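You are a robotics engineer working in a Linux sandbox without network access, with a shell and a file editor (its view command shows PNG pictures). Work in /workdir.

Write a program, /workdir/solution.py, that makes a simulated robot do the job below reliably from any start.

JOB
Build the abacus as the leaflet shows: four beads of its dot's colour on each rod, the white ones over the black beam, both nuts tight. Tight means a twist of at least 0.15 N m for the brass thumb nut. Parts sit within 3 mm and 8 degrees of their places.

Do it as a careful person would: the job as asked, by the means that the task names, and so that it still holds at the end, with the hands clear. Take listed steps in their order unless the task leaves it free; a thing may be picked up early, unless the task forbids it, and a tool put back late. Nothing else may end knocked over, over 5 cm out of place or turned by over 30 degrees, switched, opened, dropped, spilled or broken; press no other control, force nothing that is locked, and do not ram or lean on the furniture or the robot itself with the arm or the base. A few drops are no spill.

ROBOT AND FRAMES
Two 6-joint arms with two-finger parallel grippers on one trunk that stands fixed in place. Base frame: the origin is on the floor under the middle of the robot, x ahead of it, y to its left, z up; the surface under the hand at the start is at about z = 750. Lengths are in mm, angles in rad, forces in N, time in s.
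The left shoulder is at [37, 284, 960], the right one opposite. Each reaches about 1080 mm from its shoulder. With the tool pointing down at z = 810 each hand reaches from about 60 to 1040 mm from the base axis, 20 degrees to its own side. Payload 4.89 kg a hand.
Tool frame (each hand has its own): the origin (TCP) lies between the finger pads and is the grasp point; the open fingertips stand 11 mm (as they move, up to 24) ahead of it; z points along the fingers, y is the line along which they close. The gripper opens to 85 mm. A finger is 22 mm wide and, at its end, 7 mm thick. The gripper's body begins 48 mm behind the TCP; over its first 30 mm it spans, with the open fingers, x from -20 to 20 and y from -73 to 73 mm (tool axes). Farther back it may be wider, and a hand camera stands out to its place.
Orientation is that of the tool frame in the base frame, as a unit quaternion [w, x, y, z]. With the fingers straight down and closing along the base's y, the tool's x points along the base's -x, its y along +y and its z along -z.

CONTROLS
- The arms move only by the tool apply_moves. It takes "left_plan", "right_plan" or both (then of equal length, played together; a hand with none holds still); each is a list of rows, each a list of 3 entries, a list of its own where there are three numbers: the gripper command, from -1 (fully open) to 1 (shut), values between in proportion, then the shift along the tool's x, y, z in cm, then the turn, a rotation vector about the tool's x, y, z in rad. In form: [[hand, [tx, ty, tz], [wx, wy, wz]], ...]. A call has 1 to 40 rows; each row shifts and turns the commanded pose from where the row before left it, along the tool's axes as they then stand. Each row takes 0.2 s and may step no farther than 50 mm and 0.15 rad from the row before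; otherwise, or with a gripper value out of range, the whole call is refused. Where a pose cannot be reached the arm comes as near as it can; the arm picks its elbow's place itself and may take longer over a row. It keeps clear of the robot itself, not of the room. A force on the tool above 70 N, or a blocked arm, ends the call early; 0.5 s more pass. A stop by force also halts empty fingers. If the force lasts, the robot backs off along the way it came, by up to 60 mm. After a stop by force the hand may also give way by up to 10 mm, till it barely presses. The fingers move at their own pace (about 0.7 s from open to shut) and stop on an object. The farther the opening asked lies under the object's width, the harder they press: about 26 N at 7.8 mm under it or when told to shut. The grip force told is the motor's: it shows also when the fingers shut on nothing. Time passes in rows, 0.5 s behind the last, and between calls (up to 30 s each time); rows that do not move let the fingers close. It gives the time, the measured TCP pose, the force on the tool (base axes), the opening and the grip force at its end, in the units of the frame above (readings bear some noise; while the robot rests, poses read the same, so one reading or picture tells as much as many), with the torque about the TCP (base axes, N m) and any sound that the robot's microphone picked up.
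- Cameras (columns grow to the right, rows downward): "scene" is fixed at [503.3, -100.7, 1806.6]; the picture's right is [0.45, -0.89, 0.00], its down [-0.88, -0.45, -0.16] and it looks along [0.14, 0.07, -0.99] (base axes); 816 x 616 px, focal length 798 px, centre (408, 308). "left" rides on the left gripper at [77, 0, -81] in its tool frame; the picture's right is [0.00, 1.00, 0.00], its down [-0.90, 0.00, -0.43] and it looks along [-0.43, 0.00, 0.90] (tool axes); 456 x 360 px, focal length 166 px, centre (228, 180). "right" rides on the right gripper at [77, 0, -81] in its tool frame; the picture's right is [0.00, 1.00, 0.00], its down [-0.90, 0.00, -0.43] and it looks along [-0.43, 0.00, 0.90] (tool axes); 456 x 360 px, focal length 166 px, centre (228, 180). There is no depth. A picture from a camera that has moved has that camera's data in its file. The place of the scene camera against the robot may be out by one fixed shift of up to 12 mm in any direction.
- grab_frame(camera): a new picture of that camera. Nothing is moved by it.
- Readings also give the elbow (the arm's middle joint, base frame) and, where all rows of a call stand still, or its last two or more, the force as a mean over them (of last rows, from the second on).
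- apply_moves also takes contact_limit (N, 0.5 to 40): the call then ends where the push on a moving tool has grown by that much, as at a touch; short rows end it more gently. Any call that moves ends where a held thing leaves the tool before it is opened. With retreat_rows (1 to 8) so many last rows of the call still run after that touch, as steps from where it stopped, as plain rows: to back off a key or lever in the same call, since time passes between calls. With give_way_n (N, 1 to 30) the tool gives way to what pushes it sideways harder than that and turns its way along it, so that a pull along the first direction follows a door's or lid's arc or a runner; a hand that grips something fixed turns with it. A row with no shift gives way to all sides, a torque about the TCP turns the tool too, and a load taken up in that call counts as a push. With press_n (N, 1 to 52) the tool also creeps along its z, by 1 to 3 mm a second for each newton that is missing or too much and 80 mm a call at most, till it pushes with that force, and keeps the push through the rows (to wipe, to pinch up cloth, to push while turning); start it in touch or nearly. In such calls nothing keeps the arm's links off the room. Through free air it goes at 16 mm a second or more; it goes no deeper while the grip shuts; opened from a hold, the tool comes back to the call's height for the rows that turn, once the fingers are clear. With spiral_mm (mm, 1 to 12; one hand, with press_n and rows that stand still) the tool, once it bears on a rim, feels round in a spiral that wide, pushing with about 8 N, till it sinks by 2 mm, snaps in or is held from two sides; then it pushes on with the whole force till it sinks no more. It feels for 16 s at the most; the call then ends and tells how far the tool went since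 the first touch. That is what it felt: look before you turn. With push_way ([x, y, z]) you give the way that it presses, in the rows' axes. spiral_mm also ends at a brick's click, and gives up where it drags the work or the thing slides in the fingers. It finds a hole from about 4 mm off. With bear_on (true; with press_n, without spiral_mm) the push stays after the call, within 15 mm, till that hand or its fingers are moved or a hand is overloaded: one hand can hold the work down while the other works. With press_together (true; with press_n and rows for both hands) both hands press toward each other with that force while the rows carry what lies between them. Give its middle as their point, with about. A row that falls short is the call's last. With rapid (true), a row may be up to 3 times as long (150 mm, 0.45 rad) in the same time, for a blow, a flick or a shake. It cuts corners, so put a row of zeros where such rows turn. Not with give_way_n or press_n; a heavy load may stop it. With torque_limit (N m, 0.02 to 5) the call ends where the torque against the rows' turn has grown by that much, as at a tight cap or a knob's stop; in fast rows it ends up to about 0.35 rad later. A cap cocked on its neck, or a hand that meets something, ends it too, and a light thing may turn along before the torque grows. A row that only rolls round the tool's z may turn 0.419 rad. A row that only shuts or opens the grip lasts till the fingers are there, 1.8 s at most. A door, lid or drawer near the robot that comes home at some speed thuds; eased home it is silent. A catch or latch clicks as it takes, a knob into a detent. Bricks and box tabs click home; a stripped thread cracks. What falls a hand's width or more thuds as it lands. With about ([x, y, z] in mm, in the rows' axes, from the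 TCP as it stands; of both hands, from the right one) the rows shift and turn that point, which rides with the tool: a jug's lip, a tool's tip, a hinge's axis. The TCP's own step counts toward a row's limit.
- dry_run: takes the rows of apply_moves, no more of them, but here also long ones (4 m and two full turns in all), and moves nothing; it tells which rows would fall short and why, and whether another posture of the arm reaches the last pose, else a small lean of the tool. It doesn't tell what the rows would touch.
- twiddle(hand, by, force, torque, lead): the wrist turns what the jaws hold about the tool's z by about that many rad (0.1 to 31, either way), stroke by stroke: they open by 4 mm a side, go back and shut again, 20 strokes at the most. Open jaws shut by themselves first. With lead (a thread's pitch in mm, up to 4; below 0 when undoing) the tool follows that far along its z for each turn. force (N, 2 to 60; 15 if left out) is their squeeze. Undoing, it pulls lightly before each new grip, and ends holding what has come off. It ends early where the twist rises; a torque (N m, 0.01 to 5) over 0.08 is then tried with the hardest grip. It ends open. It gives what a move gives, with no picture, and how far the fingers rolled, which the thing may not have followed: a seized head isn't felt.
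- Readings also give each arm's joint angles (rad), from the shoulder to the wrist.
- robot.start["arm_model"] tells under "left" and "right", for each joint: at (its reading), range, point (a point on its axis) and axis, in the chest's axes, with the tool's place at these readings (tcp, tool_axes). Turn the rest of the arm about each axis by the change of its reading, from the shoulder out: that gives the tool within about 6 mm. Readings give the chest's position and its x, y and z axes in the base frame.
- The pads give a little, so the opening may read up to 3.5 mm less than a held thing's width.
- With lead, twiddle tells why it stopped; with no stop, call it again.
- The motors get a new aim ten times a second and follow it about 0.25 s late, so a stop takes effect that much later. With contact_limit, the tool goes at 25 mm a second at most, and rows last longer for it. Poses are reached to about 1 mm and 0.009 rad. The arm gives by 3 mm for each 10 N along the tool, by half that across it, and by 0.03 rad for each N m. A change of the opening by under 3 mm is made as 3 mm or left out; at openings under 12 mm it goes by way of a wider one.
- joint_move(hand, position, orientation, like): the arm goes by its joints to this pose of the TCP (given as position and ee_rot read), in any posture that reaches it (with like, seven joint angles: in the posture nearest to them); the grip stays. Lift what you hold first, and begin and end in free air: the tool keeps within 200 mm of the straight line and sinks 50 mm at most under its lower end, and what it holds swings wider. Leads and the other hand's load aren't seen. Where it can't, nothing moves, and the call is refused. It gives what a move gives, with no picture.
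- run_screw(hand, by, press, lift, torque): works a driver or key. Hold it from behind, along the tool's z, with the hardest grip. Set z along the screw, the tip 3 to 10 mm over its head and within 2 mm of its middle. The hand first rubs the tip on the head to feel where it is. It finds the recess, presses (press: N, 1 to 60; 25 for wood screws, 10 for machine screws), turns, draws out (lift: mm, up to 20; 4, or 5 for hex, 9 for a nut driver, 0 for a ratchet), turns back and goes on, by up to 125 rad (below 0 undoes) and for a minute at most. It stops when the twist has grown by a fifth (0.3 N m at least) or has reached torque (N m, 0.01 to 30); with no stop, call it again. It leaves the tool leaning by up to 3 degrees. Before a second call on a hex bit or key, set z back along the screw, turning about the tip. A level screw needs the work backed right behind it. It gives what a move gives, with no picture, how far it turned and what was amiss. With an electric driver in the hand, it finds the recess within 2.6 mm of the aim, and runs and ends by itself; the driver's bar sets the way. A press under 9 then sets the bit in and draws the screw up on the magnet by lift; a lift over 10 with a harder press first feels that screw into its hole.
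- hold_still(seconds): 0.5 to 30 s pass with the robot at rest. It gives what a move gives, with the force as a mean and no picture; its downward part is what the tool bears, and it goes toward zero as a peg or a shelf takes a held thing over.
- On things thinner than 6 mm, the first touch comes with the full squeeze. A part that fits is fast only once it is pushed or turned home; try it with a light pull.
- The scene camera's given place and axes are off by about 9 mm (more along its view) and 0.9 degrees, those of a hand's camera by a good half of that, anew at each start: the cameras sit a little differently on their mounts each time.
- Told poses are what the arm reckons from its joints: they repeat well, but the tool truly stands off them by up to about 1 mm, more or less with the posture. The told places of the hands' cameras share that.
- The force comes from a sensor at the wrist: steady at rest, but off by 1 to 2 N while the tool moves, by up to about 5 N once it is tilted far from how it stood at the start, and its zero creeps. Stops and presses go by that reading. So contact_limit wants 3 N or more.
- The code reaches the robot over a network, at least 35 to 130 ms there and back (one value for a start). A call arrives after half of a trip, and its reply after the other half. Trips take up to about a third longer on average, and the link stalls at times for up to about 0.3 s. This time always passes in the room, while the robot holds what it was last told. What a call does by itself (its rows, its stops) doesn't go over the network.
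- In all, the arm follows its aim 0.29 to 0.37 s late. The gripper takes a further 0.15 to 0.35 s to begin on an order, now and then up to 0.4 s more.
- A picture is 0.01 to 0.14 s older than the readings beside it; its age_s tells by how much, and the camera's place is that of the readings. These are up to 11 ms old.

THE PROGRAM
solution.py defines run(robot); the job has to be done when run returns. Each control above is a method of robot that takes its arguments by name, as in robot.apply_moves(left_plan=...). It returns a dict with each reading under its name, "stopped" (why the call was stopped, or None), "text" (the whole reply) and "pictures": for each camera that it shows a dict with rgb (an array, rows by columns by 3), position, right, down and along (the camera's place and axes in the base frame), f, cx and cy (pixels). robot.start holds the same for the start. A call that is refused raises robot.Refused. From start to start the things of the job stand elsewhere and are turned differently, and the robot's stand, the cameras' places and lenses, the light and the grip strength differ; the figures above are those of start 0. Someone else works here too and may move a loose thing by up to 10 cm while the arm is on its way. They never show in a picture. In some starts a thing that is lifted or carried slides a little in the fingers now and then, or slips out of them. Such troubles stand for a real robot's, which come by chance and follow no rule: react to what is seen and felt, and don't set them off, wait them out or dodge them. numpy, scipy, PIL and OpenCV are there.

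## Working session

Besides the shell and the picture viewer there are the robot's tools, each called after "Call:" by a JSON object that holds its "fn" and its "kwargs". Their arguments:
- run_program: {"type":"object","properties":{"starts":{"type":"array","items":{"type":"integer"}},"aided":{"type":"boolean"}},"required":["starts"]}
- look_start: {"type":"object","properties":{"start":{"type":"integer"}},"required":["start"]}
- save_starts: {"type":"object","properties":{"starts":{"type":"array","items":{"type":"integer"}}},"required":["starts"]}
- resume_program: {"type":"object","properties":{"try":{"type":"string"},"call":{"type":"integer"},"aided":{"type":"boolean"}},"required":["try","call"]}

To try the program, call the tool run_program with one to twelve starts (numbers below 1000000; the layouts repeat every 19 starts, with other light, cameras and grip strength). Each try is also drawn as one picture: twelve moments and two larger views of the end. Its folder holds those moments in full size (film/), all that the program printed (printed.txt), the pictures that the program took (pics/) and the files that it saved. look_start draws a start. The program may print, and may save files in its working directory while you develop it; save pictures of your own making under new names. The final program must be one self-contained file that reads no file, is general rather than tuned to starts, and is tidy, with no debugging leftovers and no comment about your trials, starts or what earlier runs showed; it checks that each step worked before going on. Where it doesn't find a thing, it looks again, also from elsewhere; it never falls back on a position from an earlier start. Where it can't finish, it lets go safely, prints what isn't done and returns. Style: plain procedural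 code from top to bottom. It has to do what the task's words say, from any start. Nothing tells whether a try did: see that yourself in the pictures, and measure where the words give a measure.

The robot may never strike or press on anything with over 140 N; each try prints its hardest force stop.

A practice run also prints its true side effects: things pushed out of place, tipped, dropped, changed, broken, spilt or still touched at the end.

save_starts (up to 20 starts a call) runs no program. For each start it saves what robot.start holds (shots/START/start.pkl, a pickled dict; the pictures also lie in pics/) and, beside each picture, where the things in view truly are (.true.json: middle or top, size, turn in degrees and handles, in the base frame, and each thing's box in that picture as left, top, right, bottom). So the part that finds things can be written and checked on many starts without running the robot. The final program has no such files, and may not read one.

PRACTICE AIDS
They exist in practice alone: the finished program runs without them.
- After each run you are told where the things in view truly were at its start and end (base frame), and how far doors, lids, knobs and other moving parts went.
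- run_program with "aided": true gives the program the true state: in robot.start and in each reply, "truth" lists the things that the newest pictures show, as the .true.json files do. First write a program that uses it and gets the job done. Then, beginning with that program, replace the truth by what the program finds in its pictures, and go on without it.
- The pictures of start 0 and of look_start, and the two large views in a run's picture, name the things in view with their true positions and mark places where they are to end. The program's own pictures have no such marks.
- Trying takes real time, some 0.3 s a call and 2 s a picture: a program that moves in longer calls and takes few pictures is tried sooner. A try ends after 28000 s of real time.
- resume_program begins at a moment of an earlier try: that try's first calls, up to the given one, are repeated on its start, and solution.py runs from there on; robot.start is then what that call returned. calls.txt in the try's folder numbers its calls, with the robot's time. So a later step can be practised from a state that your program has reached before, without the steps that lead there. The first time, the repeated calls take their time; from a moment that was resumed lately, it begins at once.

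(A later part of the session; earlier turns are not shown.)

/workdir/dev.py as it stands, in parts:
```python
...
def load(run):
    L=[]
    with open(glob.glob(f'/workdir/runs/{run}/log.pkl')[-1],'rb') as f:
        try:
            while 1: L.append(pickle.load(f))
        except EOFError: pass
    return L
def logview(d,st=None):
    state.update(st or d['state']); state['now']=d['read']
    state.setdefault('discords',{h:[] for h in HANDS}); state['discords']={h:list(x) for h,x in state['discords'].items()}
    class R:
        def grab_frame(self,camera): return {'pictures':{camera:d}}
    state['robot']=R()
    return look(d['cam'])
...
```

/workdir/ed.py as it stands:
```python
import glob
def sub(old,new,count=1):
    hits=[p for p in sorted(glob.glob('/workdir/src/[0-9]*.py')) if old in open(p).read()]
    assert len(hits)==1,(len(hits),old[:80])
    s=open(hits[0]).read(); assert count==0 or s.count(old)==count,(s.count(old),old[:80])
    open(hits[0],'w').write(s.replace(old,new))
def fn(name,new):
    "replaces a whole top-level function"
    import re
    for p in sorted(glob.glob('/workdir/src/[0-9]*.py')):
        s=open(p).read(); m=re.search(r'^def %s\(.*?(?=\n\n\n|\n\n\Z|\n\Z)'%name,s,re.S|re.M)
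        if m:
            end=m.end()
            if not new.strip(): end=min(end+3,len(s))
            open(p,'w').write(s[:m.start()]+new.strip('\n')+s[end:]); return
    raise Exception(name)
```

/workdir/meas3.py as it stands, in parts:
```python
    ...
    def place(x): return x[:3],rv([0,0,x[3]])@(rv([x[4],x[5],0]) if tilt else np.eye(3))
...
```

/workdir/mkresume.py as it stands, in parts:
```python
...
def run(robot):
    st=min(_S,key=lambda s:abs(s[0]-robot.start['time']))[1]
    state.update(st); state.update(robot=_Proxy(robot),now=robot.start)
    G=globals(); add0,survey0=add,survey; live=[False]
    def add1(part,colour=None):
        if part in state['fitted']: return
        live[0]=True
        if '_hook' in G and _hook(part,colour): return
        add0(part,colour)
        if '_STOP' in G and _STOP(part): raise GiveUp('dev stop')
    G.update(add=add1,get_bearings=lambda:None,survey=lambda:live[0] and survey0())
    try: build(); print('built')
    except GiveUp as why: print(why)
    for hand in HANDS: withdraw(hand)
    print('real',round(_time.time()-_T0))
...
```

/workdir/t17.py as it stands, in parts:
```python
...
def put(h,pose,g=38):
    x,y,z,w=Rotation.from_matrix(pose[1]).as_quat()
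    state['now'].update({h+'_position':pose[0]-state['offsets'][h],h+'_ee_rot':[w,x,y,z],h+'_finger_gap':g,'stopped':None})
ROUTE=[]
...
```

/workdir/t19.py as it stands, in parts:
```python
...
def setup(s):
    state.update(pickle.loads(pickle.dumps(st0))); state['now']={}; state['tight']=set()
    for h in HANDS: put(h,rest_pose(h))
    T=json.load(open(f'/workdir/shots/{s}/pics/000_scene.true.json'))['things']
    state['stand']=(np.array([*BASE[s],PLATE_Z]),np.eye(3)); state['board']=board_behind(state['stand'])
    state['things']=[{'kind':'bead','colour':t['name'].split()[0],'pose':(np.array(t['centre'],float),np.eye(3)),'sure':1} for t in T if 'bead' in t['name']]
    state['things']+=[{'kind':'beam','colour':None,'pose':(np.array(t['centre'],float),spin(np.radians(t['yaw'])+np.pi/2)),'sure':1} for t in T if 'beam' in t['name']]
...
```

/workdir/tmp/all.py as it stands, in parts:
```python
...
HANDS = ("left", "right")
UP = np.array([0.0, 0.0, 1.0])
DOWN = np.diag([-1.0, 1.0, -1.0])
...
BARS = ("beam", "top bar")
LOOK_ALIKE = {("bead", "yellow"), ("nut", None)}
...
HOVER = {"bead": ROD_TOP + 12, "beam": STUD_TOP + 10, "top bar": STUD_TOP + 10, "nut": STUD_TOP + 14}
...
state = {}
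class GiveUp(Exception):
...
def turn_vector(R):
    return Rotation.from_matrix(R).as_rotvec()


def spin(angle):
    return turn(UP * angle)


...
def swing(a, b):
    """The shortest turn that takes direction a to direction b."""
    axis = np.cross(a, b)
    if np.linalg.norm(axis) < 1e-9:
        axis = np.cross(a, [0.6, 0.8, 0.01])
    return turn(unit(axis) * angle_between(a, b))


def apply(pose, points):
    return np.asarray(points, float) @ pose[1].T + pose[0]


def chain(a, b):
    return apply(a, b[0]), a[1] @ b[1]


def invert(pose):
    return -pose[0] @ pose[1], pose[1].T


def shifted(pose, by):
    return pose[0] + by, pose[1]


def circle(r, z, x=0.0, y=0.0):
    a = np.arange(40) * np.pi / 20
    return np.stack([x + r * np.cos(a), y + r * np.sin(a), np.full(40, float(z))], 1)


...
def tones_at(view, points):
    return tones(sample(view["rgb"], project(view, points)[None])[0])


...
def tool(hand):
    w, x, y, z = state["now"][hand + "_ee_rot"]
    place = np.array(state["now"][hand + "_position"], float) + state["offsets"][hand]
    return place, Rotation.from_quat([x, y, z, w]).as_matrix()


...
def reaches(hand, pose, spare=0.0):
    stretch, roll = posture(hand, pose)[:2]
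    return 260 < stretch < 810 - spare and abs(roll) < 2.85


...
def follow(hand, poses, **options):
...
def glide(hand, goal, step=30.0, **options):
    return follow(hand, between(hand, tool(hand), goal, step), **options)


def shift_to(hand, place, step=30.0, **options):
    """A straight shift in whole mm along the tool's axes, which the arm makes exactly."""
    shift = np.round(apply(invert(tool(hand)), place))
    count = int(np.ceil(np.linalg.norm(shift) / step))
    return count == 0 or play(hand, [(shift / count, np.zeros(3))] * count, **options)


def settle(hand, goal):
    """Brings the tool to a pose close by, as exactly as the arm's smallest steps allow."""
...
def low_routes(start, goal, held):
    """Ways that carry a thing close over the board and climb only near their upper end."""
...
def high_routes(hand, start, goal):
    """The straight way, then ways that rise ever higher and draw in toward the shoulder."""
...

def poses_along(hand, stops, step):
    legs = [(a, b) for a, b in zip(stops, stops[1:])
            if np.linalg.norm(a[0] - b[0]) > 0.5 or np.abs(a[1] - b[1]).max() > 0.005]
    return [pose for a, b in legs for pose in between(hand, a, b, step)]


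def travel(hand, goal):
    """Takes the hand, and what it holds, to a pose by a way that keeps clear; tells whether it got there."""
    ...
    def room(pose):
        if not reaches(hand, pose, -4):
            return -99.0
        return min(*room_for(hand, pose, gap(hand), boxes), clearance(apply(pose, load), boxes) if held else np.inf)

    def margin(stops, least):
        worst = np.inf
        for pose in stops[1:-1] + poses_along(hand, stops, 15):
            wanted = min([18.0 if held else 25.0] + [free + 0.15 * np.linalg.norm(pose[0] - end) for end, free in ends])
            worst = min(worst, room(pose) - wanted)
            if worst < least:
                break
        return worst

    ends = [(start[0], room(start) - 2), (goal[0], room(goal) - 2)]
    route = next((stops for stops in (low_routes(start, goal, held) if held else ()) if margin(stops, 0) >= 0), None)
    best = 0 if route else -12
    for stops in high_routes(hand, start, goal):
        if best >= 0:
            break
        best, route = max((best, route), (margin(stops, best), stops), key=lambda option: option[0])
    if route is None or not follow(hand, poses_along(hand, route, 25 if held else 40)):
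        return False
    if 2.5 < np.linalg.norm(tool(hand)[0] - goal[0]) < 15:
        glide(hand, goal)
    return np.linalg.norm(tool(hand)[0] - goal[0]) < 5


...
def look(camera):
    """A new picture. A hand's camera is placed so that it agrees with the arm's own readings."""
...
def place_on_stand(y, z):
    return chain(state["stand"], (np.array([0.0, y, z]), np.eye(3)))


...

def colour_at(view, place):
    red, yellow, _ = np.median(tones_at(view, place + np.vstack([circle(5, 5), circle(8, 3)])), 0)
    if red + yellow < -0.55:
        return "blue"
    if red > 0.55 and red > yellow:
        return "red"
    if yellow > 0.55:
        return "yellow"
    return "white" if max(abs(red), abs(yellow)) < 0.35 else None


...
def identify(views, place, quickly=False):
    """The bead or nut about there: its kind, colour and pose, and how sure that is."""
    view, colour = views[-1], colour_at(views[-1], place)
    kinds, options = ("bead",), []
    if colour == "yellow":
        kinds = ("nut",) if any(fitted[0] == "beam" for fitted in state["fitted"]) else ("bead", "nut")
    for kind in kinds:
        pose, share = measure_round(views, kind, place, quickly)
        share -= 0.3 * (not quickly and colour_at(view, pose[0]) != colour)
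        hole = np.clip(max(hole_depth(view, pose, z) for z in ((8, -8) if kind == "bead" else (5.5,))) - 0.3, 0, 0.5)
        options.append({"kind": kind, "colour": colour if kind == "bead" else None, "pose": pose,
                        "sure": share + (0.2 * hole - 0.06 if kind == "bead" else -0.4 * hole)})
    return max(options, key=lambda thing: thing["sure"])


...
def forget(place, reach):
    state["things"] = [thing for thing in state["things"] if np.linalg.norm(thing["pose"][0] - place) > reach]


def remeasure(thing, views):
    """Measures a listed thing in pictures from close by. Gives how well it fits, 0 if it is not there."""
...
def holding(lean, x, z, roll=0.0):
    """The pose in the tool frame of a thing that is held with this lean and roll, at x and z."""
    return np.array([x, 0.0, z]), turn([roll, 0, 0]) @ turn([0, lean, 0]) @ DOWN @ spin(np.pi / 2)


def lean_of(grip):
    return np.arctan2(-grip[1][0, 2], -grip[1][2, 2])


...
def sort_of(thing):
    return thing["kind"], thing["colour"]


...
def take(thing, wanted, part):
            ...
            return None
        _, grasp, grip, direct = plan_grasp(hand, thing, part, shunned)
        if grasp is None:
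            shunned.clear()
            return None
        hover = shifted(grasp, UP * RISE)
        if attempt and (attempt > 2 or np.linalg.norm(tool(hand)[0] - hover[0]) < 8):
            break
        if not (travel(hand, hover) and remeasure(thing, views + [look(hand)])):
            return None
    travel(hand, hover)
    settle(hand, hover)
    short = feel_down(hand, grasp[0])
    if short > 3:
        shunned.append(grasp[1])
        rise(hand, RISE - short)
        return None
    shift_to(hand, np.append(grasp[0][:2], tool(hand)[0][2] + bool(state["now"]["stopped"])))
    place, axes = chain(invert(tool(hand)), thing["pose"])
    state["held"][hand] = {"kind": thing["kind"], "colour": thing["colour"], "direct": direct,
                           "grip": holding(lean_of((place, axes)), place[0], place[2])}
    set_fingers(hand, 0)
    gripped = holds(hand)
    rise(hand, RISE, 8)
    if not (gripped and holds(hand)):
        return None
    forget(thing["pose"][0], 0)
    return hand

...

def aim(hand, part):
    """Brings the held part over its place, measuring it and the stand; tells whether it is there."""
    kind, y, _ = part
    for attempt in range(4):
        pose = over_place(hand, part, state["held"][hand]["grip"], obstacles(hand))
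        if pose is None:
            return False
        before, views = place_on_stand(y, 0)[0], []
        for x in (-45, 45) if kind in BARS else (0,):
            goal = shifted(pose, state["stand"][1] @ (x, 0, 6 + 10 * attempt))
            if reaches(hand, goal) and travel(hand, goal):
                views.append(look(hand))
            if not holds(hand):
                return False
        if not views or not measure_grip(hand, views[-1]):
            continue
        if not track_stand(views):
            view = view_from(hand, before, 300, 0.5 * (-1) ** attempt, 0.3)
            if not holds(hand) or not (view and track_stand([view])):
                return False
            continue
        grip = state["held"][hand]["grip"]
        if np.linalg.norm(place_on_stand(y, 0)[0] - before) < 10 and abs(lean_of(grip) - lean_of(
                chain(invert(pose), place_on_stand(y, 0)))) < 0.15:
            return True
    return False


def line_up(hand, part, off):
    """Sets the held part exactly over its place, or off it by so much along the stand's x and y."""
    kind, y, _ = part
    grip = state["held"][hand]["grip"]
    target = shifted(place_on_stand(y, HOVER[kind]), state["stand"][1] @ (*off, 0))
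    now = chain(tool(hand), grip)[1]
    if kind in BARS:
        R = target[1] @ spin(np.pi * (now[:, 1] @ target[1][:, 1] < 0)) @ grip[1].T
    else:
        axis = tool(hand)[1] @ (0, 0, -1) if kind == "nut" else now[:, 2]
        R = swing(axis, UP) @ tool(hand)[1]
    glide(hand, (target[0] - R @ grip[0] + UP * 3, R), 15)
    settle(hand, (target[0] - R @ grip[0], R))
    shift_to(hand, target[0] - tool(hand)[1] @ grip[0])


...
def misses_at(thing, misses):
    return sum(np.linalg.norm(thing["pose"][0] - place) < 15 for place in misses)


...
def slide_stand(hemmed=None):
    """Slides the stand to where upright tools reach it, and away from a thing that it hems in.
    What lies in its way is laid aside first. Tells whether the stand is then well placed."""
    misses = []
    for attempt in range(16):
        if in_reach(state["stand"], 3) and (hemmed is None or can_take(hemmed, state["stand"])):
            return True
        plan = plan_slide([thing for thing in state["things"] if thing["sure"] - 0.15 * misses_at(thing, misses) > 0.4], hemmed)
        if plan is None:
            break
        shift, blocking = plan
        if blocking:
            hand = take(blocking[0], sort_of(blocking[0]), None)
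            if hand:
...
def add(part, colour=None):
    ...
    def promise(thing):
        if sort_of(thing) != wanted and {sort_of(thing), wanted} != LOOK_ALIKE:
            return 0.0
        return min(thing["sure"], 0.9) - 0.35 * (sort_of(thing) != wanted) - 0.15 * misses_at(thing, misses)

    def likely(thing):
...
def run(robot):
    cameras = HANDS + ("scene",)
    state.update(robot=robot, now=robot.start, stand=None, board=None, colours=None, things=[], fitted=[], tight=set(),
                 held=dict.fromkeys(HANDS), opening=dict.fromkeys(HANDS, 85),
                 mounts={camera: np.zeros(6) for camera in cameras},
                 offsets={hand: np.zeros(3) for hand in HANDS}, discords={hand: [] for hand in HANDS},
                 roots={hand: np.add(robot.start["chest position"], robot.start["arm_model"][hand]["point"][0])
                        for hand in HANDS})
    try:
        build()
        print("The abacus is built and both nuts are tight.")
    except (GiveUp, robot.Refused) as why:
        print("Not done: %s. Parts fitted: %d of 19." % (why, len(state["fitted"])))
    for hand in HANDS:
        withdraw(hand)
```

View /workdir/tmp/a.png

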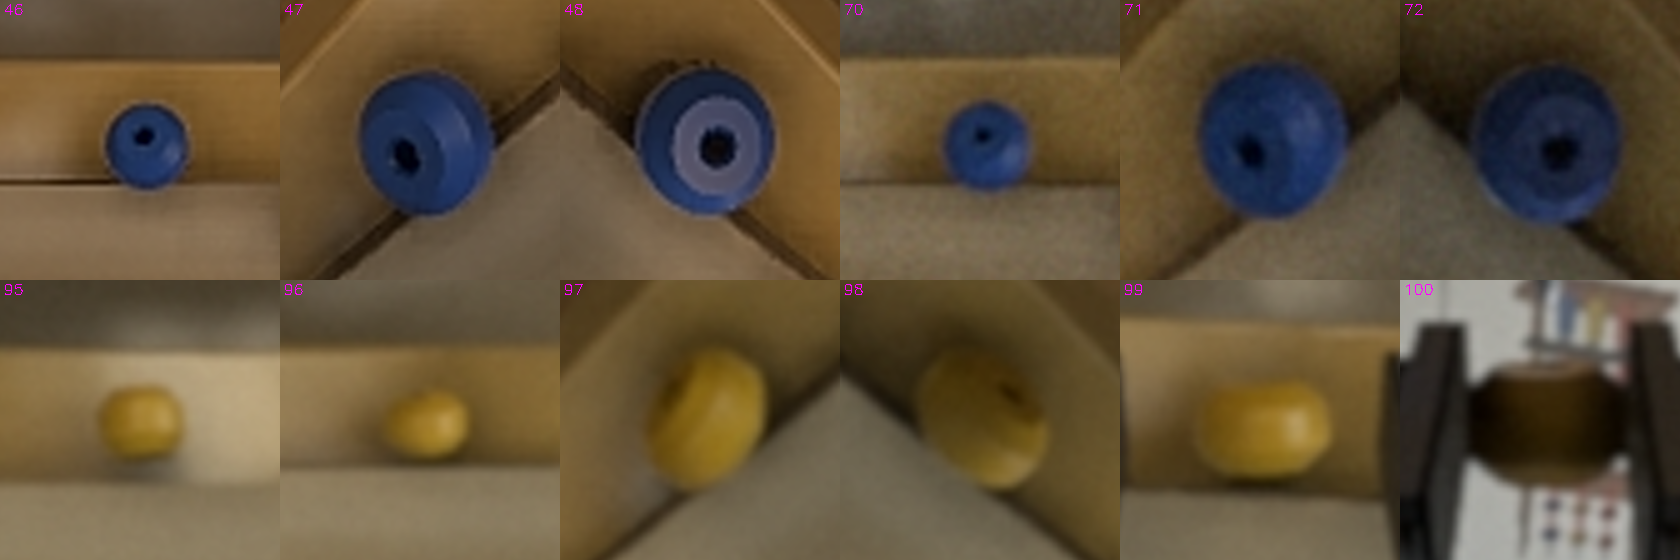

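```bash
cd /workdir && cat > tmp/e5.py <<'E'
import sys; sys.path.insert(0,'/workdir')
from ed import *
sub('''def colour_at(view, place):
    red, yellow, _ = np.median(tones_at(view, place + np.vstack([circle(5, 5), circle(8, 3)])), 0)
''','''def colour_at(views, place):
    points = place + np.vstack([circle(5, 5), circle(8, 3)])
    red, yellow, _ = np.median(np.vstack([tones_at(view, points) for view in views]), 0)
''')
sub('''    view, colour = views[-1], colour_at(views[-1], place)
''','''    view, colour = views[-1], colour_at(views, place)
''')
sub('''colour_at(view, pose[0]) != colour''','''colour_at(views, pose[0]) != colour''')
sub('''def poses_along(''','''def back_routes(hand, start, goal):
    """Ways that first go back along the way by which the hand came."""
    trail = [start] + state["trails"][hand][::-1]
    for count in range(1, len(trail)):
        for stops in high_routes(hand, trail[count], goal):
            yield trail[:count] + stops


def poses_along(''')
sub('''    ends = [(start[0], room(start) - 2), (goal[0], room(goal) - 2)]
    route = next((stops for stops in (low_routes(start, goal, held) if held else ()) if margin(stops, 0) >= 0), None)
    best = 0 if route else -12
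    for stops in high_routes(hand, start, goal):
        if best >= 0:
            break
        best, route = max((best, route), (margin(stops, best), stops), key=lambda option: option[0])
    if route is None or not follow(hand, poses_along(hand, route, 25 if held else 40)):
        return False
''','''    def widest(routes, least):
        best = (least, None)
        for stops in routes:
            best = max(best, (margin(stops, best[0]), stops), key=lambda option: option[0])
            if best[0] >= 0:
                break
        return best[1]

    ends = [(start[0], room(start) - 2), (goal[0], room(goal) - 2)]
    route = (held and widest(low_routes(start, goal, held), -0.01) or widest(high_routes(hand, start, goal), -12)
             or widest(back_routes(hand, start, goal), -12))
    if route is None:
        return False
    state["trails"][hand] = (state["trails"][hand] + route[:-1])[-10:]
    if not follow(hand, poses_along(hand, route, 25 if held else 40)):
        return False
''')
sub('''                 offsets={hand: np.zeros(3) for hand in HANDS}, discords={hand: [] for hand in HANDS},
''','''                 offsets={hand: np.zeros(3) for hand in HANDS}, discords={hand: [] for hand in HANDS},
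                 trails={hand: [] for hand in HANDS},
''')
sub('''        grip = state["held"][hand]["grip"]
        if np.linalg.norm(place_on_stand(y, 0)[0] - before) < 10 and abs(lean_of(grip) - lean_of(
                chain(invert(pose), place_on_stand(y, 0)))) < 0.15:
            return True
    return False
''','''        exact = lined_up(hand, part)
        if (np.linalg.norm(place_on_stand(y, 0)[0] - before) < 10 and reaches(hand, exact, -4)
                and np.linalg.norm(turn_vector(pose[1].T @ exact[1])) < 0.15):
            return True
    return False
''')
sub('''def aim(hand, part):''','''def lined_up(hand, part):
    """The tool pose, next to the present one, in which the held part is exactly over its place."""
    kind, y, _ = part
    grip, target = state["held"][hand]["grip"], place_on_stand(y, HOVER[kind])
    now = chain(tool(hand), grip)[1]
    if kind in BARS:
        R = target[1] @ spin(np.pi * (now[:, 1] @ target[1][:, 1] < 0)) @ grip[1].T
    else:
        R = swing(-tool(hand)[1][:, 2] if kind == "nut" else now[:, 2], UP) @ tool(hand)[1]
    return target[0] - R @ grip[0], R


def aim(hand, part):''')
fn('line_up','''
def line_up(hand, part, off):
    """Sets the held part exactly over its place, or off it by so much along the stand's x and y."""
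    pose = shifted(lined_up(hand, part), state["stand"][1] @ (*off, 0))
    middle = state["held"][hand]["grip"][0]
    glide(hand, shifted(pose, UP * 3), 15)
    settle(hand, pose)
    shift_to(hand, apply(pose, middle) - tool(hand)[1] @ middle)
''')
sub('''        if sort_of(thing) != wanted and {sort_of(thing), wanted} != LOOK_ALIKE:
            return 0.0
        return min(thing["sure"], 0.9) - 0.35 * (sort_of(thing) != wanted) - 0.15 * misses_at(thing, misses)
''','''        if sort_of(thing) == wanted:
            return min(thing["sure"], 0.9) - 0.15 * misses_at(thing, misses)
        if {sort_of(thing), wanted} == LOOK_ALIKE:
            return 0.65 - abs(thing["sure"] - 0.75) - 0.15 * misses_at(thing, misses)
        return 0.0
''')
sub('''    for attempt in range(16):
        if not any(map(likely''','''    for attempt in range(24):
        if not any(map(likely''')
sub('''        if not (travel(hand, hover) and remeasure(thing, views + [look(hand)])):
            return None
''','''        share = travel(hand, hover) and remeasure(thing, views + [look(hand)])
        if not share:
            return None
''')
sub('''    state["held"][hand] = {"kind": thing["kind"], "colour": thing["colour"], "direct": direct,
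''','''    doubtful = share < 0.5 and thing["pose"][1][2, 2] < 0.9
    state["held"][hand] = {"kind": thing["kind"], "colour": thing["colour"], "direct": direct and not doubtful,
''')
E
python3 tmp/e5.py; sed -i "s/state\['tight'\]=set()/state['tight']=set(); state['trails']={h:[] for h in HANDS}/" t17.py t19.py; sed -i "s/    state.setdefault('discords'/    state.setdefault('trails',{h:[] for h in HANDS}); state.setdefault('discords'/" dev.py; sed -i "s/state.update(st); state.update(robot/state['trails']={h:[] for h in HANDS}; state.update(st); state.update(robot/" mkresume.py
cat > t28.py <<'E'
import sys; sys.argv=sys.argv[:1]
from t17 import *
L=load('018_start30'); logview(L[100]); a=tool('left'); logview(L[101]); b=tool('left'); logview(L[102]); c=tool('left')
state['now']=dict(state['now']); put('left',a); print(travel('left',b),travel('left',c),[p[0].round() for p in state['trails']['left']])
th=[t for t in state['things'] if np.linalg.norm(t['pose'][0]-(865.5,10,769))<9][0]; forget(th['pose'][0],0)
state['held']['left']={'kind':'nut','colour':None,'grip':holding(0,0,17)}; put('left',c,24.5)
t=time.time(); print(travel('left',(np.array([679.15,-69.62,827.02]),DOWN)),time.time()-t,[p[0].round() for p in ROUTE[::3]])
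L=load('018_start21')
for idx in ([46,47,48],[50,51,52],[54,55,56],[48]):
    V=[logview(L[i]) for i in idx]; print(colour_at(V,np.array([673.6,111.4,760.6])))
E
python3 t28.py
```

```text
True True [array([681., 270., 826.]), array([ 681.,  270., 1000.]), array([ 867.,   10., 1000.]), array([867.,  10., 968.]), array([867.,  10., 968.]), array([866.,  11., 860.])]
True 0.3664402961730957 [array([859.,  14., 849.]), array([841.,  23., 916.]), array([822.,  33., 983.]), array([ 803.,   42., 1050.]), array([ 736.,   17., 1050.]), array([ 669.,   -9., 1050.]), array([ 630.,  -31., 1028.]), array([646., -44., 961.]), array([663., -57., 894.]), array([679., -70., 827.])]
blue
blue
blue
white
```

```bash
cd /workdir; ls; wc -l src/*; cat build.sh; ls runs | tail -20
```

```text
__pycache__
anom.sh
body.py
build.sh
dev.py
devwrap.py
ed.py
ev1.py
ev2.py
exp1.py
lib0.py
meas1.py
meas2.py
meas3.py
meas4.py
mkresume.py
mont.py
pics
runs
shots
solution.py
src
src_v1
src_v2
src_v3
src_v4
start0
t1.py
t10.py
t11.py
t12.py
t13.py
t14.py
t15.py
t16.py
t17.py
t18.py
t19.py
t2.py
t20.py
t21.py
t22.py
t23.py
t24.py
t25.py
t26.py
t27.py
t28.py
t3.py
t4.py
t5.py
t6.py
t7.py
t8.py
t9.py
tmp
tr.sh
v.py
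vis0.py
z.py
  136 src/10_head.py
  163 src/20_pictures.py
  145 src/30_outline.py
  278 src/40_motion.py
  218 src/50_survey.py
  185 src/55_measure.py
  221 src/60_handle.py
  402 src/70_build.py
 1748 total
#!/bin/sh
cd /workdir; cat src/[0-9]*.py "$@" > solution.py; python3 -m py_compile solution.py && wc -l solution.py
013_start18
013_start2
013_start4
013_start8
014_start18
015_start4
016_start15
017_start18
018_start19
018_start20
018_start21
018_start22
018_start23
018_start24
018_start25
018_start26
018_start28
018_start30
018_start34
018_start37
```

```bash
cd /workdir; cat src/10_head* src/20_pictures* src/30_outline*
```

```text
"""Builds the abacus: coloured beads, black beam, white beads, top bar, two thumb nuts.

Things are found in the scene picture, measured by fitting their outlines to the hand
cameras' pictures, and checked again after each step. Lengths are in mm, angles in rad.
A pose is a pair (position, rotation matrix) in the robot's base frame.
"""
import functools
import itertools

import cv2
import numpy as np
from scipy.ndimage import maximum_filter
from scipy.optimize import least_squares
from scipy.spatial.transform import Rotation

HANDS = ("left", "right")
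UP = np.array([0.0, 0.0, 1.0])
DOWN = np.diag([-1.0, 1.0, -1.0])
TABLE_Z, BOARD_Z, PLATE_Z = 750.0, 759.0, 777.0

# The work board in its own frame, with its two rests for the bars.
BOARD = ((-165, -320, -9), (165, 320, 0))
RESTS = (((-50, -285, 0), (-40, -155, 7)), ((80, -285, 0), (90, -155, 7)))

# The stand's own frame lies on its plate at the foot of the middle rod; y runs along
# the rods, and the dots lie on the side of -x.
PLATE = (39.3, 108.9, 18.0)
RODS, POSTS = (-45.0, 0.0, 45.0), (-88.0, 88.0)
ROD_TOP, SHOULDER, POST_TOP, STUD_TOP = 134.0, 80.0, 124.0, 145.0
UPRIGHTS = np.array([(0, y, top - down) for ys, top in ((RODS, ROD_TOP), (POSTS, STUD_TOP))
                     for y in ys for down in range(0, 130, 8)])
DOT_X, DOT_R = -27.8, 7.0
BAR = (12.0, 104.0, 6.0)
BEAD_PROFILE = ((8.5, -8.0), (12.8, -3.9), (12.8, 3.9), (8.5, 8.0))
NUT_HEAD = ((12.6, -5.0), (12.6, 3.8), (11.1, 5.5))
NUT_COLLAR = ((8.2, -10.0), (8.2, -5.0))
COLOURS = ("red", "yellow", "blue")
EXTENTS = {"bead": ((-13, -13, -8), (13, 13, 8)), "nut": ((-13, -13, -10), (13, 13, 5.5)),
           "beam": ((-12, -104, -6), BAR), "top bar": ((-12, -104, -6), BAR)}
BARS = ("beam", "top bar")
LOOK_ALIKE = {("bead", "yellow"), ("nut", None)}

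# Heights of a held part's middle over the plate: clear of the tips, and where it is let go.
HOVER = {"bead": ROD_TOP + 12, "beam": STUD_TOP + 10, "top bar": STUD_TOP + 10, "nut": STUD_TOP + 14}
RELEASE = {"bead": ROD_TOP - 18, "beam": SHOULDER + 7, "top bar": POST_TOP + 7, "nut": STUD_TOP + 5}
# How far below its hover a part is surely on.
ENGAGED = {"bead": 14.0, "beam": 19.0, "top bar": 19.0, "nut": 6.0}
NUT_TORQUE = 0.25

# Ways to hold a thing, best first: how far off the pads' middle, how far the fingertips pass
# the thing's middle, and the room they need. In a pinch they rest on what is in their way.
GRIPS = [(x, depth, 2.2) for x, depth in ((0, 6), (0, 5), (6, 5), (6, 4), (0, 4), (6, 3), (0, 3), (9, 2.5),
                                          (0, 2), (0, 1), (8, 1))]
PINCHES = [(0, depth, -1.5) for depth in range(4, -4, -1)]
OPEN, POST_OPEN, RISE = 38, 28, 40.0
CARRY_Z = BOARD_Z + 52

# The arm: its wrist behind the TCP, its links, and the camera's place in the tool frame.
WRIST, LINK_RADIUS = 242.0, 58.0
CAMERA = np.array([76.9, 0.0, -81.5])
TURN_STEP = np.radians(0.5)

state = {}


class GiveUp(Exception):
    """A step cannot be finished."""


# ---------------------------------------------------------------- geometry

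def turn(vector):
    return cv2.Rodrigues(np.asarray(vector, float))[0]


def turn_vector(R):
    return Rotation.from_matrix(R).as_rotvec()


def spin(angle):
    return turn(UP * angle)


def unit(v):
    return v / max(np.linalg.norm(v), 1e-9)


def wrap(angle):
    return (angle + np.pi) % (2 * np.pi) - np.pi


def heading(v):
    return np.arctan2(v[1], v[0])


def angle_between(a, b):
    return np.arccos(np.clip(unit(a) @ unit(b), -1, 1))


def swing(a, b):
    """The shortest turn that takes direction a to direction b."""
    axis = np.cross(a, b)
    if np.linalg.norm(axis) < 1e-9:
        axis = np.cross(a, [0.6, 0.8, 0.01])
    return turn(unit(axis) * angle_between(a, b))


def apply(pose, points):
    return np.asarray(points, float) @ pose[1].T + pose[0]


def chain(a, b):
    return apply(a, b[0]), a[1] @ b[1]


def invert(pose):
    return -pose[0] @ pose[1], pose[1].T


def shifted(pose, by):
    return pose[0] + by, pose[1]


def circle(r, z, x=0.0, y=0.0):
    a = np.arange(40) * np.pi / 20
    return np.stack([x + r * np.cos(a), y + r * np.sin(a), np.full(40, float(z))], 1)


def lathe(profile, x=0.0, y=0.0):
    return np.vstack([circle(r, z, x, y) for r, z in profile])


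def corners(low, high):
    return np.array(list(itertools.product(*zip(low, high))), float)


# ---------------------------------------------------------------- pictures

def make_view(picture, offset, mount):
    """A picture with its camera; offset corrects the arm's reading, mount the camera's seat."""
    axes = np.array([picture["right"], picture["down"], picture["along"]], float).T
    left, _, right = np.linalg.svd(axes)
    rgb = np.asarray(picture["rgb"], np.float32)
    view = {"told": (picture["position"] + offset, left @ right), "f": picture["f"],
            "centre": np.array([picture["cx"], picture["cy"]]) - 0.5,
            "rgb": rgb, "light": 255 * (rgb / 255) ** 2.2}
    return remount(view, mount)


def remount(view, mount):
    return dict(view, pose=chain(view["told"], (mount[:3], turn(mount[3:6]))))


def project(view, points):
    local = (np.asarray(points, float) - view["pose"][0]) @ view["pose"][1]
    return local[..., :2] / np.maximum(local[..., 2:], 1.0) * view["f"] + view["centre"]


def in_frame(view, pixels, margin=3):
    height, width = view["rgb"].shape[:2]
    return np.all((pixels > margin) & (pixels < (width - 1 - margin, height - 1 - margin)), -1)


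def sample(image, pixels, kind=cv2.INTER_LINEAR):
    pixels = np.clip(pixels, -10, 2000).astype(np.float32)
    return cv2.remap(image, pixels[..., 0], pixels[..., 1], kind, borderMode=cv2.BORDER_REPLICATE)


def screened(eye, points, boxes):
    """Which points are hidden from the eye by any of the boxes (pose, low, high)."""
    hidden = np.zeros(points.shape[:-1], bool)
    for pose, low, high in boxes:
        start = (eye - pose[0]) @ pose[1]
        way = (points - eye) @ pose[1]
        way = np.where(np.abs(way) < 1e-6, 1e-6, way)
        a, b = (np.array(low) - start) / way, (np.array(high) - start) / way
        enter, leave = np.minimum(a, b).max(-1), np.maximum(a, b).min(-1)
        hidden |= (enter < leave) & (enter < 1) & (leave > 0)
    return hidden


def seen(view, points):
    return in_frame(view, project(view, points)) & ~screened(view["pose"][0], points, view["screens"])


def tones(rgb):
    """Redness, yellowness and brightness as logarithms, which shade only shifts."""
    log = np.log(np.maximum(rgb, 0) + 10.0)
    return np.stack([log[..., 0] - log[..., 1], log[..., 1] - log[..., 2], log.mean(-1)], -1)


def tones_at(view, points):
    return tones(sample(view["rgb"], project(view, points)[None])[0])


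def plan_view(view, low, high, z, step):
    """The picture laid onto the level z: its grid of places, tones and what is in sight."""
    x, y = np.meshgrid(np.arange(low[0], high[0], step), np.arange(low[1], high[1], step), indexing="ij")
    grid = np.stack([x, y, np.full(x.shape, float(z))], -1)
    return grid, tones(sample(view["rgb"], project(view, grid))), seen(view, grid)


def patch_mean(image, step, inside):
    """The mean round each pixel over the patch where inside(x, y) holds."""
    reach = int(125 / step)
    x, y = np.mgrid[-reach:reach + 1, -reach:reach + 1] * step
    kernel = inside(x, y).astype(np.float32)
    cut = reach - int(np.abs(np.argwhere(kernel) - reach).max())
    kernel = kernel[cut:len(kernel) - cut, cut:len(kernel) - cut]
    return cv2.filter2D(image.astype(np.float32), -1, kernel / kernel.sum(), borderType=cv2.BORDER_REPLICATE)


def ring(inner, outer, sector=None):
    def inside(x, y):
        r = np.hypot(x, y)
        wedge = sector is None or np.abs(wrap(np.arctan2(y, x) - sector)) <= np.pi / 8
        return (r >= inner) & (r <= outer) & wedge
    return inside


def peaks(score, size, least, count):
    found = np.argwhere((score == maximum_filter(score, size)) & (score > least))
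    return sorted(map(tuple, found), key=lambda at: -score[at])[:count]


# ---------------------------------------------------------------- finding things roughly

def spot_stand(view, low, high):
    """Rows of three dots on reddish wood, best first: (the stand's pose, its rods' colours)."""
    grid, tone, sight = plan_view(view, low, high, PLATE_Z, 1.0)
    rim = patch_mean(tone, 1.0, ring(8.5, 10.5))
    d = patch_mean(tone, 1.0, ring(0, 5)) - rim
    scores = {"red": np.minimum(d[..., 0], d[..., 2] + 0.2), "yellow": np.minimum(d[..., 1], d[..., 2]),
              "blue": -(d[..., 0] + d[..., 1]) / 2}
    spots = [[(name, grid[at], min(scores[name][at], 0.5))
              for at in peaks(scores[name] * sight * (rim[..., 0] > 0.05), 9, 0.06, 25)] for name in COLOURS]
    wood = [[x, y, 0] for x in (-12, 0, 25) for y in (-68, -22, 22, 68)]
    found = []
    for a, b in itertools.product(spots[0], spots[1]):
        if np.linalg.norm(a[1] - b[1]) > np.ptp(RODS) + 8:
            continue
        for c in spots[2]:
            for row in ((a, b, c), (b, a, c), (a, c, b)):
                names, places, values = zip(*row)
                way = places[2] - places[0]
                if abs(np.linalg.norm(way) - np.ptp(RODS)) > 7 or np.linalg.norm(places[0] + way / 2 - places[1]) > 3:
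                    continue
                for sign in (1, -1):
                    R = spin(heading(sign * way) - np.pi / 2)
                    pose = (np.mean(places, 0) - R[:, 0] * DOT_X, R)
                    redness = np.median(tones_at(view, apply(pose, wood))[:, 0])
                    found.append((sum(values) * np.clip(redness, 0.02, 0.4), pose, names[::sign]))
    return [(pose, names) for _, pose, names in sorted(found, key=lambda spot: -spot[0])[:6]]


def spot_round(view, low, high):
    """Spots of a bead's size that differ from what is round them, best first: (score, place)."""
    step, found = 1.5, []
    grid, tone, sight = plan_view(view, low, high, BOARD_Z + 8, step)
    a, b, bright = tone[..., 0], tone[..., 1], tone[..., 2]
    sectors = np.arange(8) * np.pi / 4
    for hue in (a - 0.5 * np.maximum(b - 0.5, 0), -(a + b) / 1.5, b, 0.7 * (bright - (a + 2 * b) / 3)):
        inner = np.sort([patch_mean(hue, step, ring(3, 10, s)) for s in sectors], 0)
        outer = np.sort([patch_mean(hue, step, ring(17, 22, s)) for s in sectors], 0)
        score = (inner[1:5].mean(0) - outer[4:7].mean(0)) * sight
        for i, j in peaks(score, 15, 0.14, 30):
            near = np.s_[max(i - 5, 0):i + 6, max(j - 5, 0):j + 6]
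            found.append((score[i, j], grid[near][score[near] > 0.8 * score[i, j]].mean(0)))
    best = []
    for score, place in sorted(found, key=lambda spot: -spot[0]):
        if all(np.linalg.norm(place - kept) > 17 for _, kept in best):
            best.append((score, place))
    return best


def spot_bars(view, low, high, kind):
    """Strips of a bar's size and colour, best first: (score, pose)."""
    step, found = 3.0, []
    tone = tones(view["rgb"])
    hue = tone[..., 0] - 0.3 * tone[..., 2] if kind == "top bar" else -0.5 * tone[..., 2] - tone[..., 0]
    middle = np.append((np.array(low) + high) / 2, BOARD_Z + 10)
    reach = np.linalg.norm(np.array(high) - low) / 2 + BAR[1] + 30
    square = np.stack(np.meshgrid(*[np.arange(-reach, reach, step)] * 2, [0.0], indexing="ij"), -1)[:, :, 0]
    for yaw in np.radians(np.arange(-90, 90, 4)):
        grid = apply((middle, spin(yaw)), square)
        patches = cv2.blur(sample(hue, project(view, grid)), (7, 5))
        ridge = patches - np.maximum(np.roll(patches, 7, 0), np.roll(patches, -7, 0))
        parts = np.sort([np.roll(ridge, k, 1) for k in range(-31, 32, 7)], 0)
        beyond = np.maximum(np.roll(ridge, 39, 1), 0) + np.maximum(np.roll(ridge, -39, 1), 0)
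        score = (parts.mean(0) + parts[2]) / 2 - 0.1 * beyond
        score *= np.all((grid[..., :2] > low) & (grid[..., :2] < high), -1)
        found += [(score[at], (grid[at], spin(yaw))) for at in peaks(score, 11, 0.06, 3)]
    best = []
    for score, pose in sorted(found, key=lambda spot: -spot[0]):
        if seen(view, pose[0][None])[0] and all(np.linalg.norm(pose[0] - kept[0]) > 35 for _, kept in best):
            best.append((score, pose))
    return best[:3]


# ---------------------------------------------------------------- measuring by outlines

def piece(points, face=0, above=-999.0, behind=False, dark=False, weight=1.0):
    """A convex piece of a shape. With face it is a flat mark seen from that side of z only;
    with behind it counts only where it stands out from the shape's first piece."""
    return {"points": points, "face": face, "above": above, "behind": behind, "dark": dark, "weight": weight}


def bead_shape():
    pieces = [piece(lathe(BEAD_PROFILE))]
    for face in (1, -1):
        pieces.append(piece(circle(3.4, 8 * face), face, dark=True, weight=2.0))
        pieces.append(piece(circle(8.5, 8 * face), face, weight=0.5))
    return pieces


def nut_shape():
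    return [piece(lathe(NUT_HEAD)), piece(circle(*NUT_HEAD[-1]), 1), piece(lathe(NUT_COLLAR), behind=True),
            piece(circle(*NUT_COLLAR[0]), -1, weight=0.5), piece(circle(3.0, NUT_COLLAR[0][1]), -1, dark=True)]


def bar_shape(post_hole):
    pieces = [piece(corners(-np.array(BAR), BAR))]
    holes = [(y, 2.75) for y in RODS] + [(y, post_hole) for y in POSTS]
    for face, (y, r) in itertools.product((1, -1), holes):
        pieces.append(piece(circle(r, BAR[2] * face, 0, y), face, weight=2.0))
    return pieces


def stand_shape():
    pieces = [piece(corners((-PLATE[0], -PLATE[1], -PLATE[2]), (PLATE[0], PLATE[1], -0.5)))]
    for y in RODS:
        pieces.append(piece(circle(DOT_R, 0, DOT_X, y), 1, weight=2.0))
        pieces.append(piece(lathe(((2, 0), (2, ROD_TOP - 2), (1, ROD_TOP)), 0, y), above=30, weight=0.5))
    for y in POSTS:
        for r, low, high in ((8, 0, SHOULDER), (5.5, SHOULDER, POST_TOP), (3, POST_TOP, STUD_TOP)):
            pieces.append(piece(lathe(((r, low), (r, high)), 0, y), above=low + 6))
    return pieces


SHAPES = {"bead": bead_shape(), "beam": bar_shape(6.0), "top bar": bar_shape(3.5), "stand": stand_shape(),
          "nut": nut_shape(), "board": [piece(corners(*BOARD))]}


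def outline(view, pose, shape):
    """Points of the shape's outline that are in sight, with normals, weights and darkness."""
    eye, border = apply(invert(pose), view["pose"][0]), None
    found = [(np.zeros((0, 3)), np.zeros((0, 2)), np.zeros(0), np.zeros(0, bool))]
    for part in shape:
        points = part["points"]
        depth = (apply(pose, points) - view["pose"][0]) @ view["pose"][1][:, 2]
        if depth.min() < 15 or (part["face"] and part["face"] * unit(eye - points.mean(0))[2] < 0.25):
            continue
        pixels = project(view, apply(pose, points))
        a = cv2.convexHull(pixels.astype(np.float32), returnPoints=False)[:, 0]
        b = np.roll(a, -1)
        sides = pixels[b] - pixels[a]
        lengths = np.linalg.norm(sides, axis=1) + 1e-9
        ends = np.cumsum(lengths)
        count = int(np.clip(ends[-1] / 1.5, 12, 400))
        along = (np.arange(count) + 0.5) * ends[-1] / count
        k = np.searchsorted(ends, along)
        t = 1 - (ends[k] - along) / lengths[k]
        t = t / depth[b[k]] / ((1 - t) / depth[a[k]] + t / depth[b[k]])
        local = points[a[k]] + (points[b[k]] - points[a[k]]) * t[:, None]
        normals = np.stack([sides[k, 1], -sides[k, 0]], 1) / lengths[k, None]
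        keep = (local[:, 2] > part["above"]) & seen(view, apply(pose, local))
        if part is shape[0]:
            border = (pixels[a[k]], normals)
        elif part["behind"] and border:
            keep &= np.sum((project(view, apply(pose, local))[:, None] - border[0]) * border[1], 2).max(1) > 0.7
        found.append((local[keep], normals[keep], np.full(keep.sum(), part["weight"]),
                      np.full(keep.sum(), part["dark"])))
    return [np.concatenate(column) for column in zip(*found)]


def edges(view, pixels, normals, dark, reach):
    """How far along each normal the nearest clear edge lies, and how clear it is (0 to 1)."""
    taps = np.arange(-reach - 1.25, reach + 1.3, 0.25)
    lines = pixels[:, None] + normals[:, None] * taps[None, :, None]
    offsets, rows = taps[3:-3], np.arange(len(pixels))

    def slope(image):
        values = sample(image, lines, cv2.INTER_CUBIC)
        change = values[:, 6:] - values[:, :-6]
        return np.linalg.norm(change, axis=2) * (~dark[:, None] | (change.sum(2) > 0))

    strength, fine = slope(view["rgb"]), slope(view["light"])
    k = np.argmax(strength * np.exp(-0.5 * (offsets / reach) ** 2), 1)
    clear = np.clip((strength[rows, k] - 6) / 25, 0, 1)
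    for _ in range(3):
        k = np.clip(k, 1, len(offsets) - 2)
        k = k - 1 + np.argmax([fine[rows, k - 1], fine[rows, k], fine[rows, k + 1]], 0)
    clear *= (k > 0) & (k < len(offsets) - 1)
    k = np.clip(k, 1, len(offsets) - 2)
    a, b, c = fine[rows, k - 1], fine[rows, k], fine[rows, k + 1]
    return offsets[k] + 0.25 * np.clip(0.5 * (a - c) / np.minimum(a - 2 * b + c, -1e-6), -1, 1), clear


def fit(arrange, spread, shape, reaches=(3, 2, 1.5, 1)):
    """Fits a shape to pictures. arrange(x) gives pairs of a view and the shape's pose in it;
    x is zero within about spread. Gives x and the share of the outline that met an edge."""
    spread = np.asarray(spread, float)
    x = np.zeros(len(spread))
    for reach in reaches:
        matches, weights, clears = [], [], []
        for index, (view, pose) in enumerate(arrange(x)):
            local, normals, weight, dark = outline(view, pose, shape)
            if len(local):
                pixels = project(view, apply(pose, local))
                offsets, clear = edges(view, pixels, normals, dark, reach)
                matches.append((index, local, normals, pixels + normals * offsets[:, None]))
                weights.append(weight)
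                clears.append(clear)
        if sum(map(len, weights)) < 20:
            return x, 0.0
        weight, clear = np.concatenate(weights), np.concatenate(clears)

        def misses(values):
            pairs = arrange(values)
            return np.concatenate([np.sum((project(pairs[i][0], apply(pairs[i][1], local)) - goal) * normals, 1)
                                   for i, local, normals, goal in matches])

        miss = misses(x)
        slopes = np.stack([(misses(x + 1e-3 * step) - miss) * 1e3 for step in np.diag(spread)], 1)
        step = np.zeros(len(x))
        for scale in np.geomspace(reach, 0.3 * reach, 6):
            trust = weight * clear / (1 + ((miss + slopes @ step) / scale) ** 2)
            step = -np.linalg.solve(slopes.T @ (slopes * trust[:, None]) + np.eye(len(x)),
                                    slopes.T @ (trust * miss) + x / spread)
        x = x + step * spread
    share = np.average(clear * np.exp(-0.5 * ((miss + slopes @ step) / 0.5) ** 2), weights=weight)
    return x, share


def nudged(pose, x):
    return pose[0] + x[:3], turn(x[3:6]) @ pose[1]


def fit_pose(views, pose, shape, spread, reaches=(3, 2, 1.5, 1)):
    """The pose that fits best near the given one; spread is for its shifts and turns."""
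    x, share = fit(lambda x: [(view, nudged(pose, x)) for view in views], spread, shape, reaches)
    return nudged(pose, x), share
```

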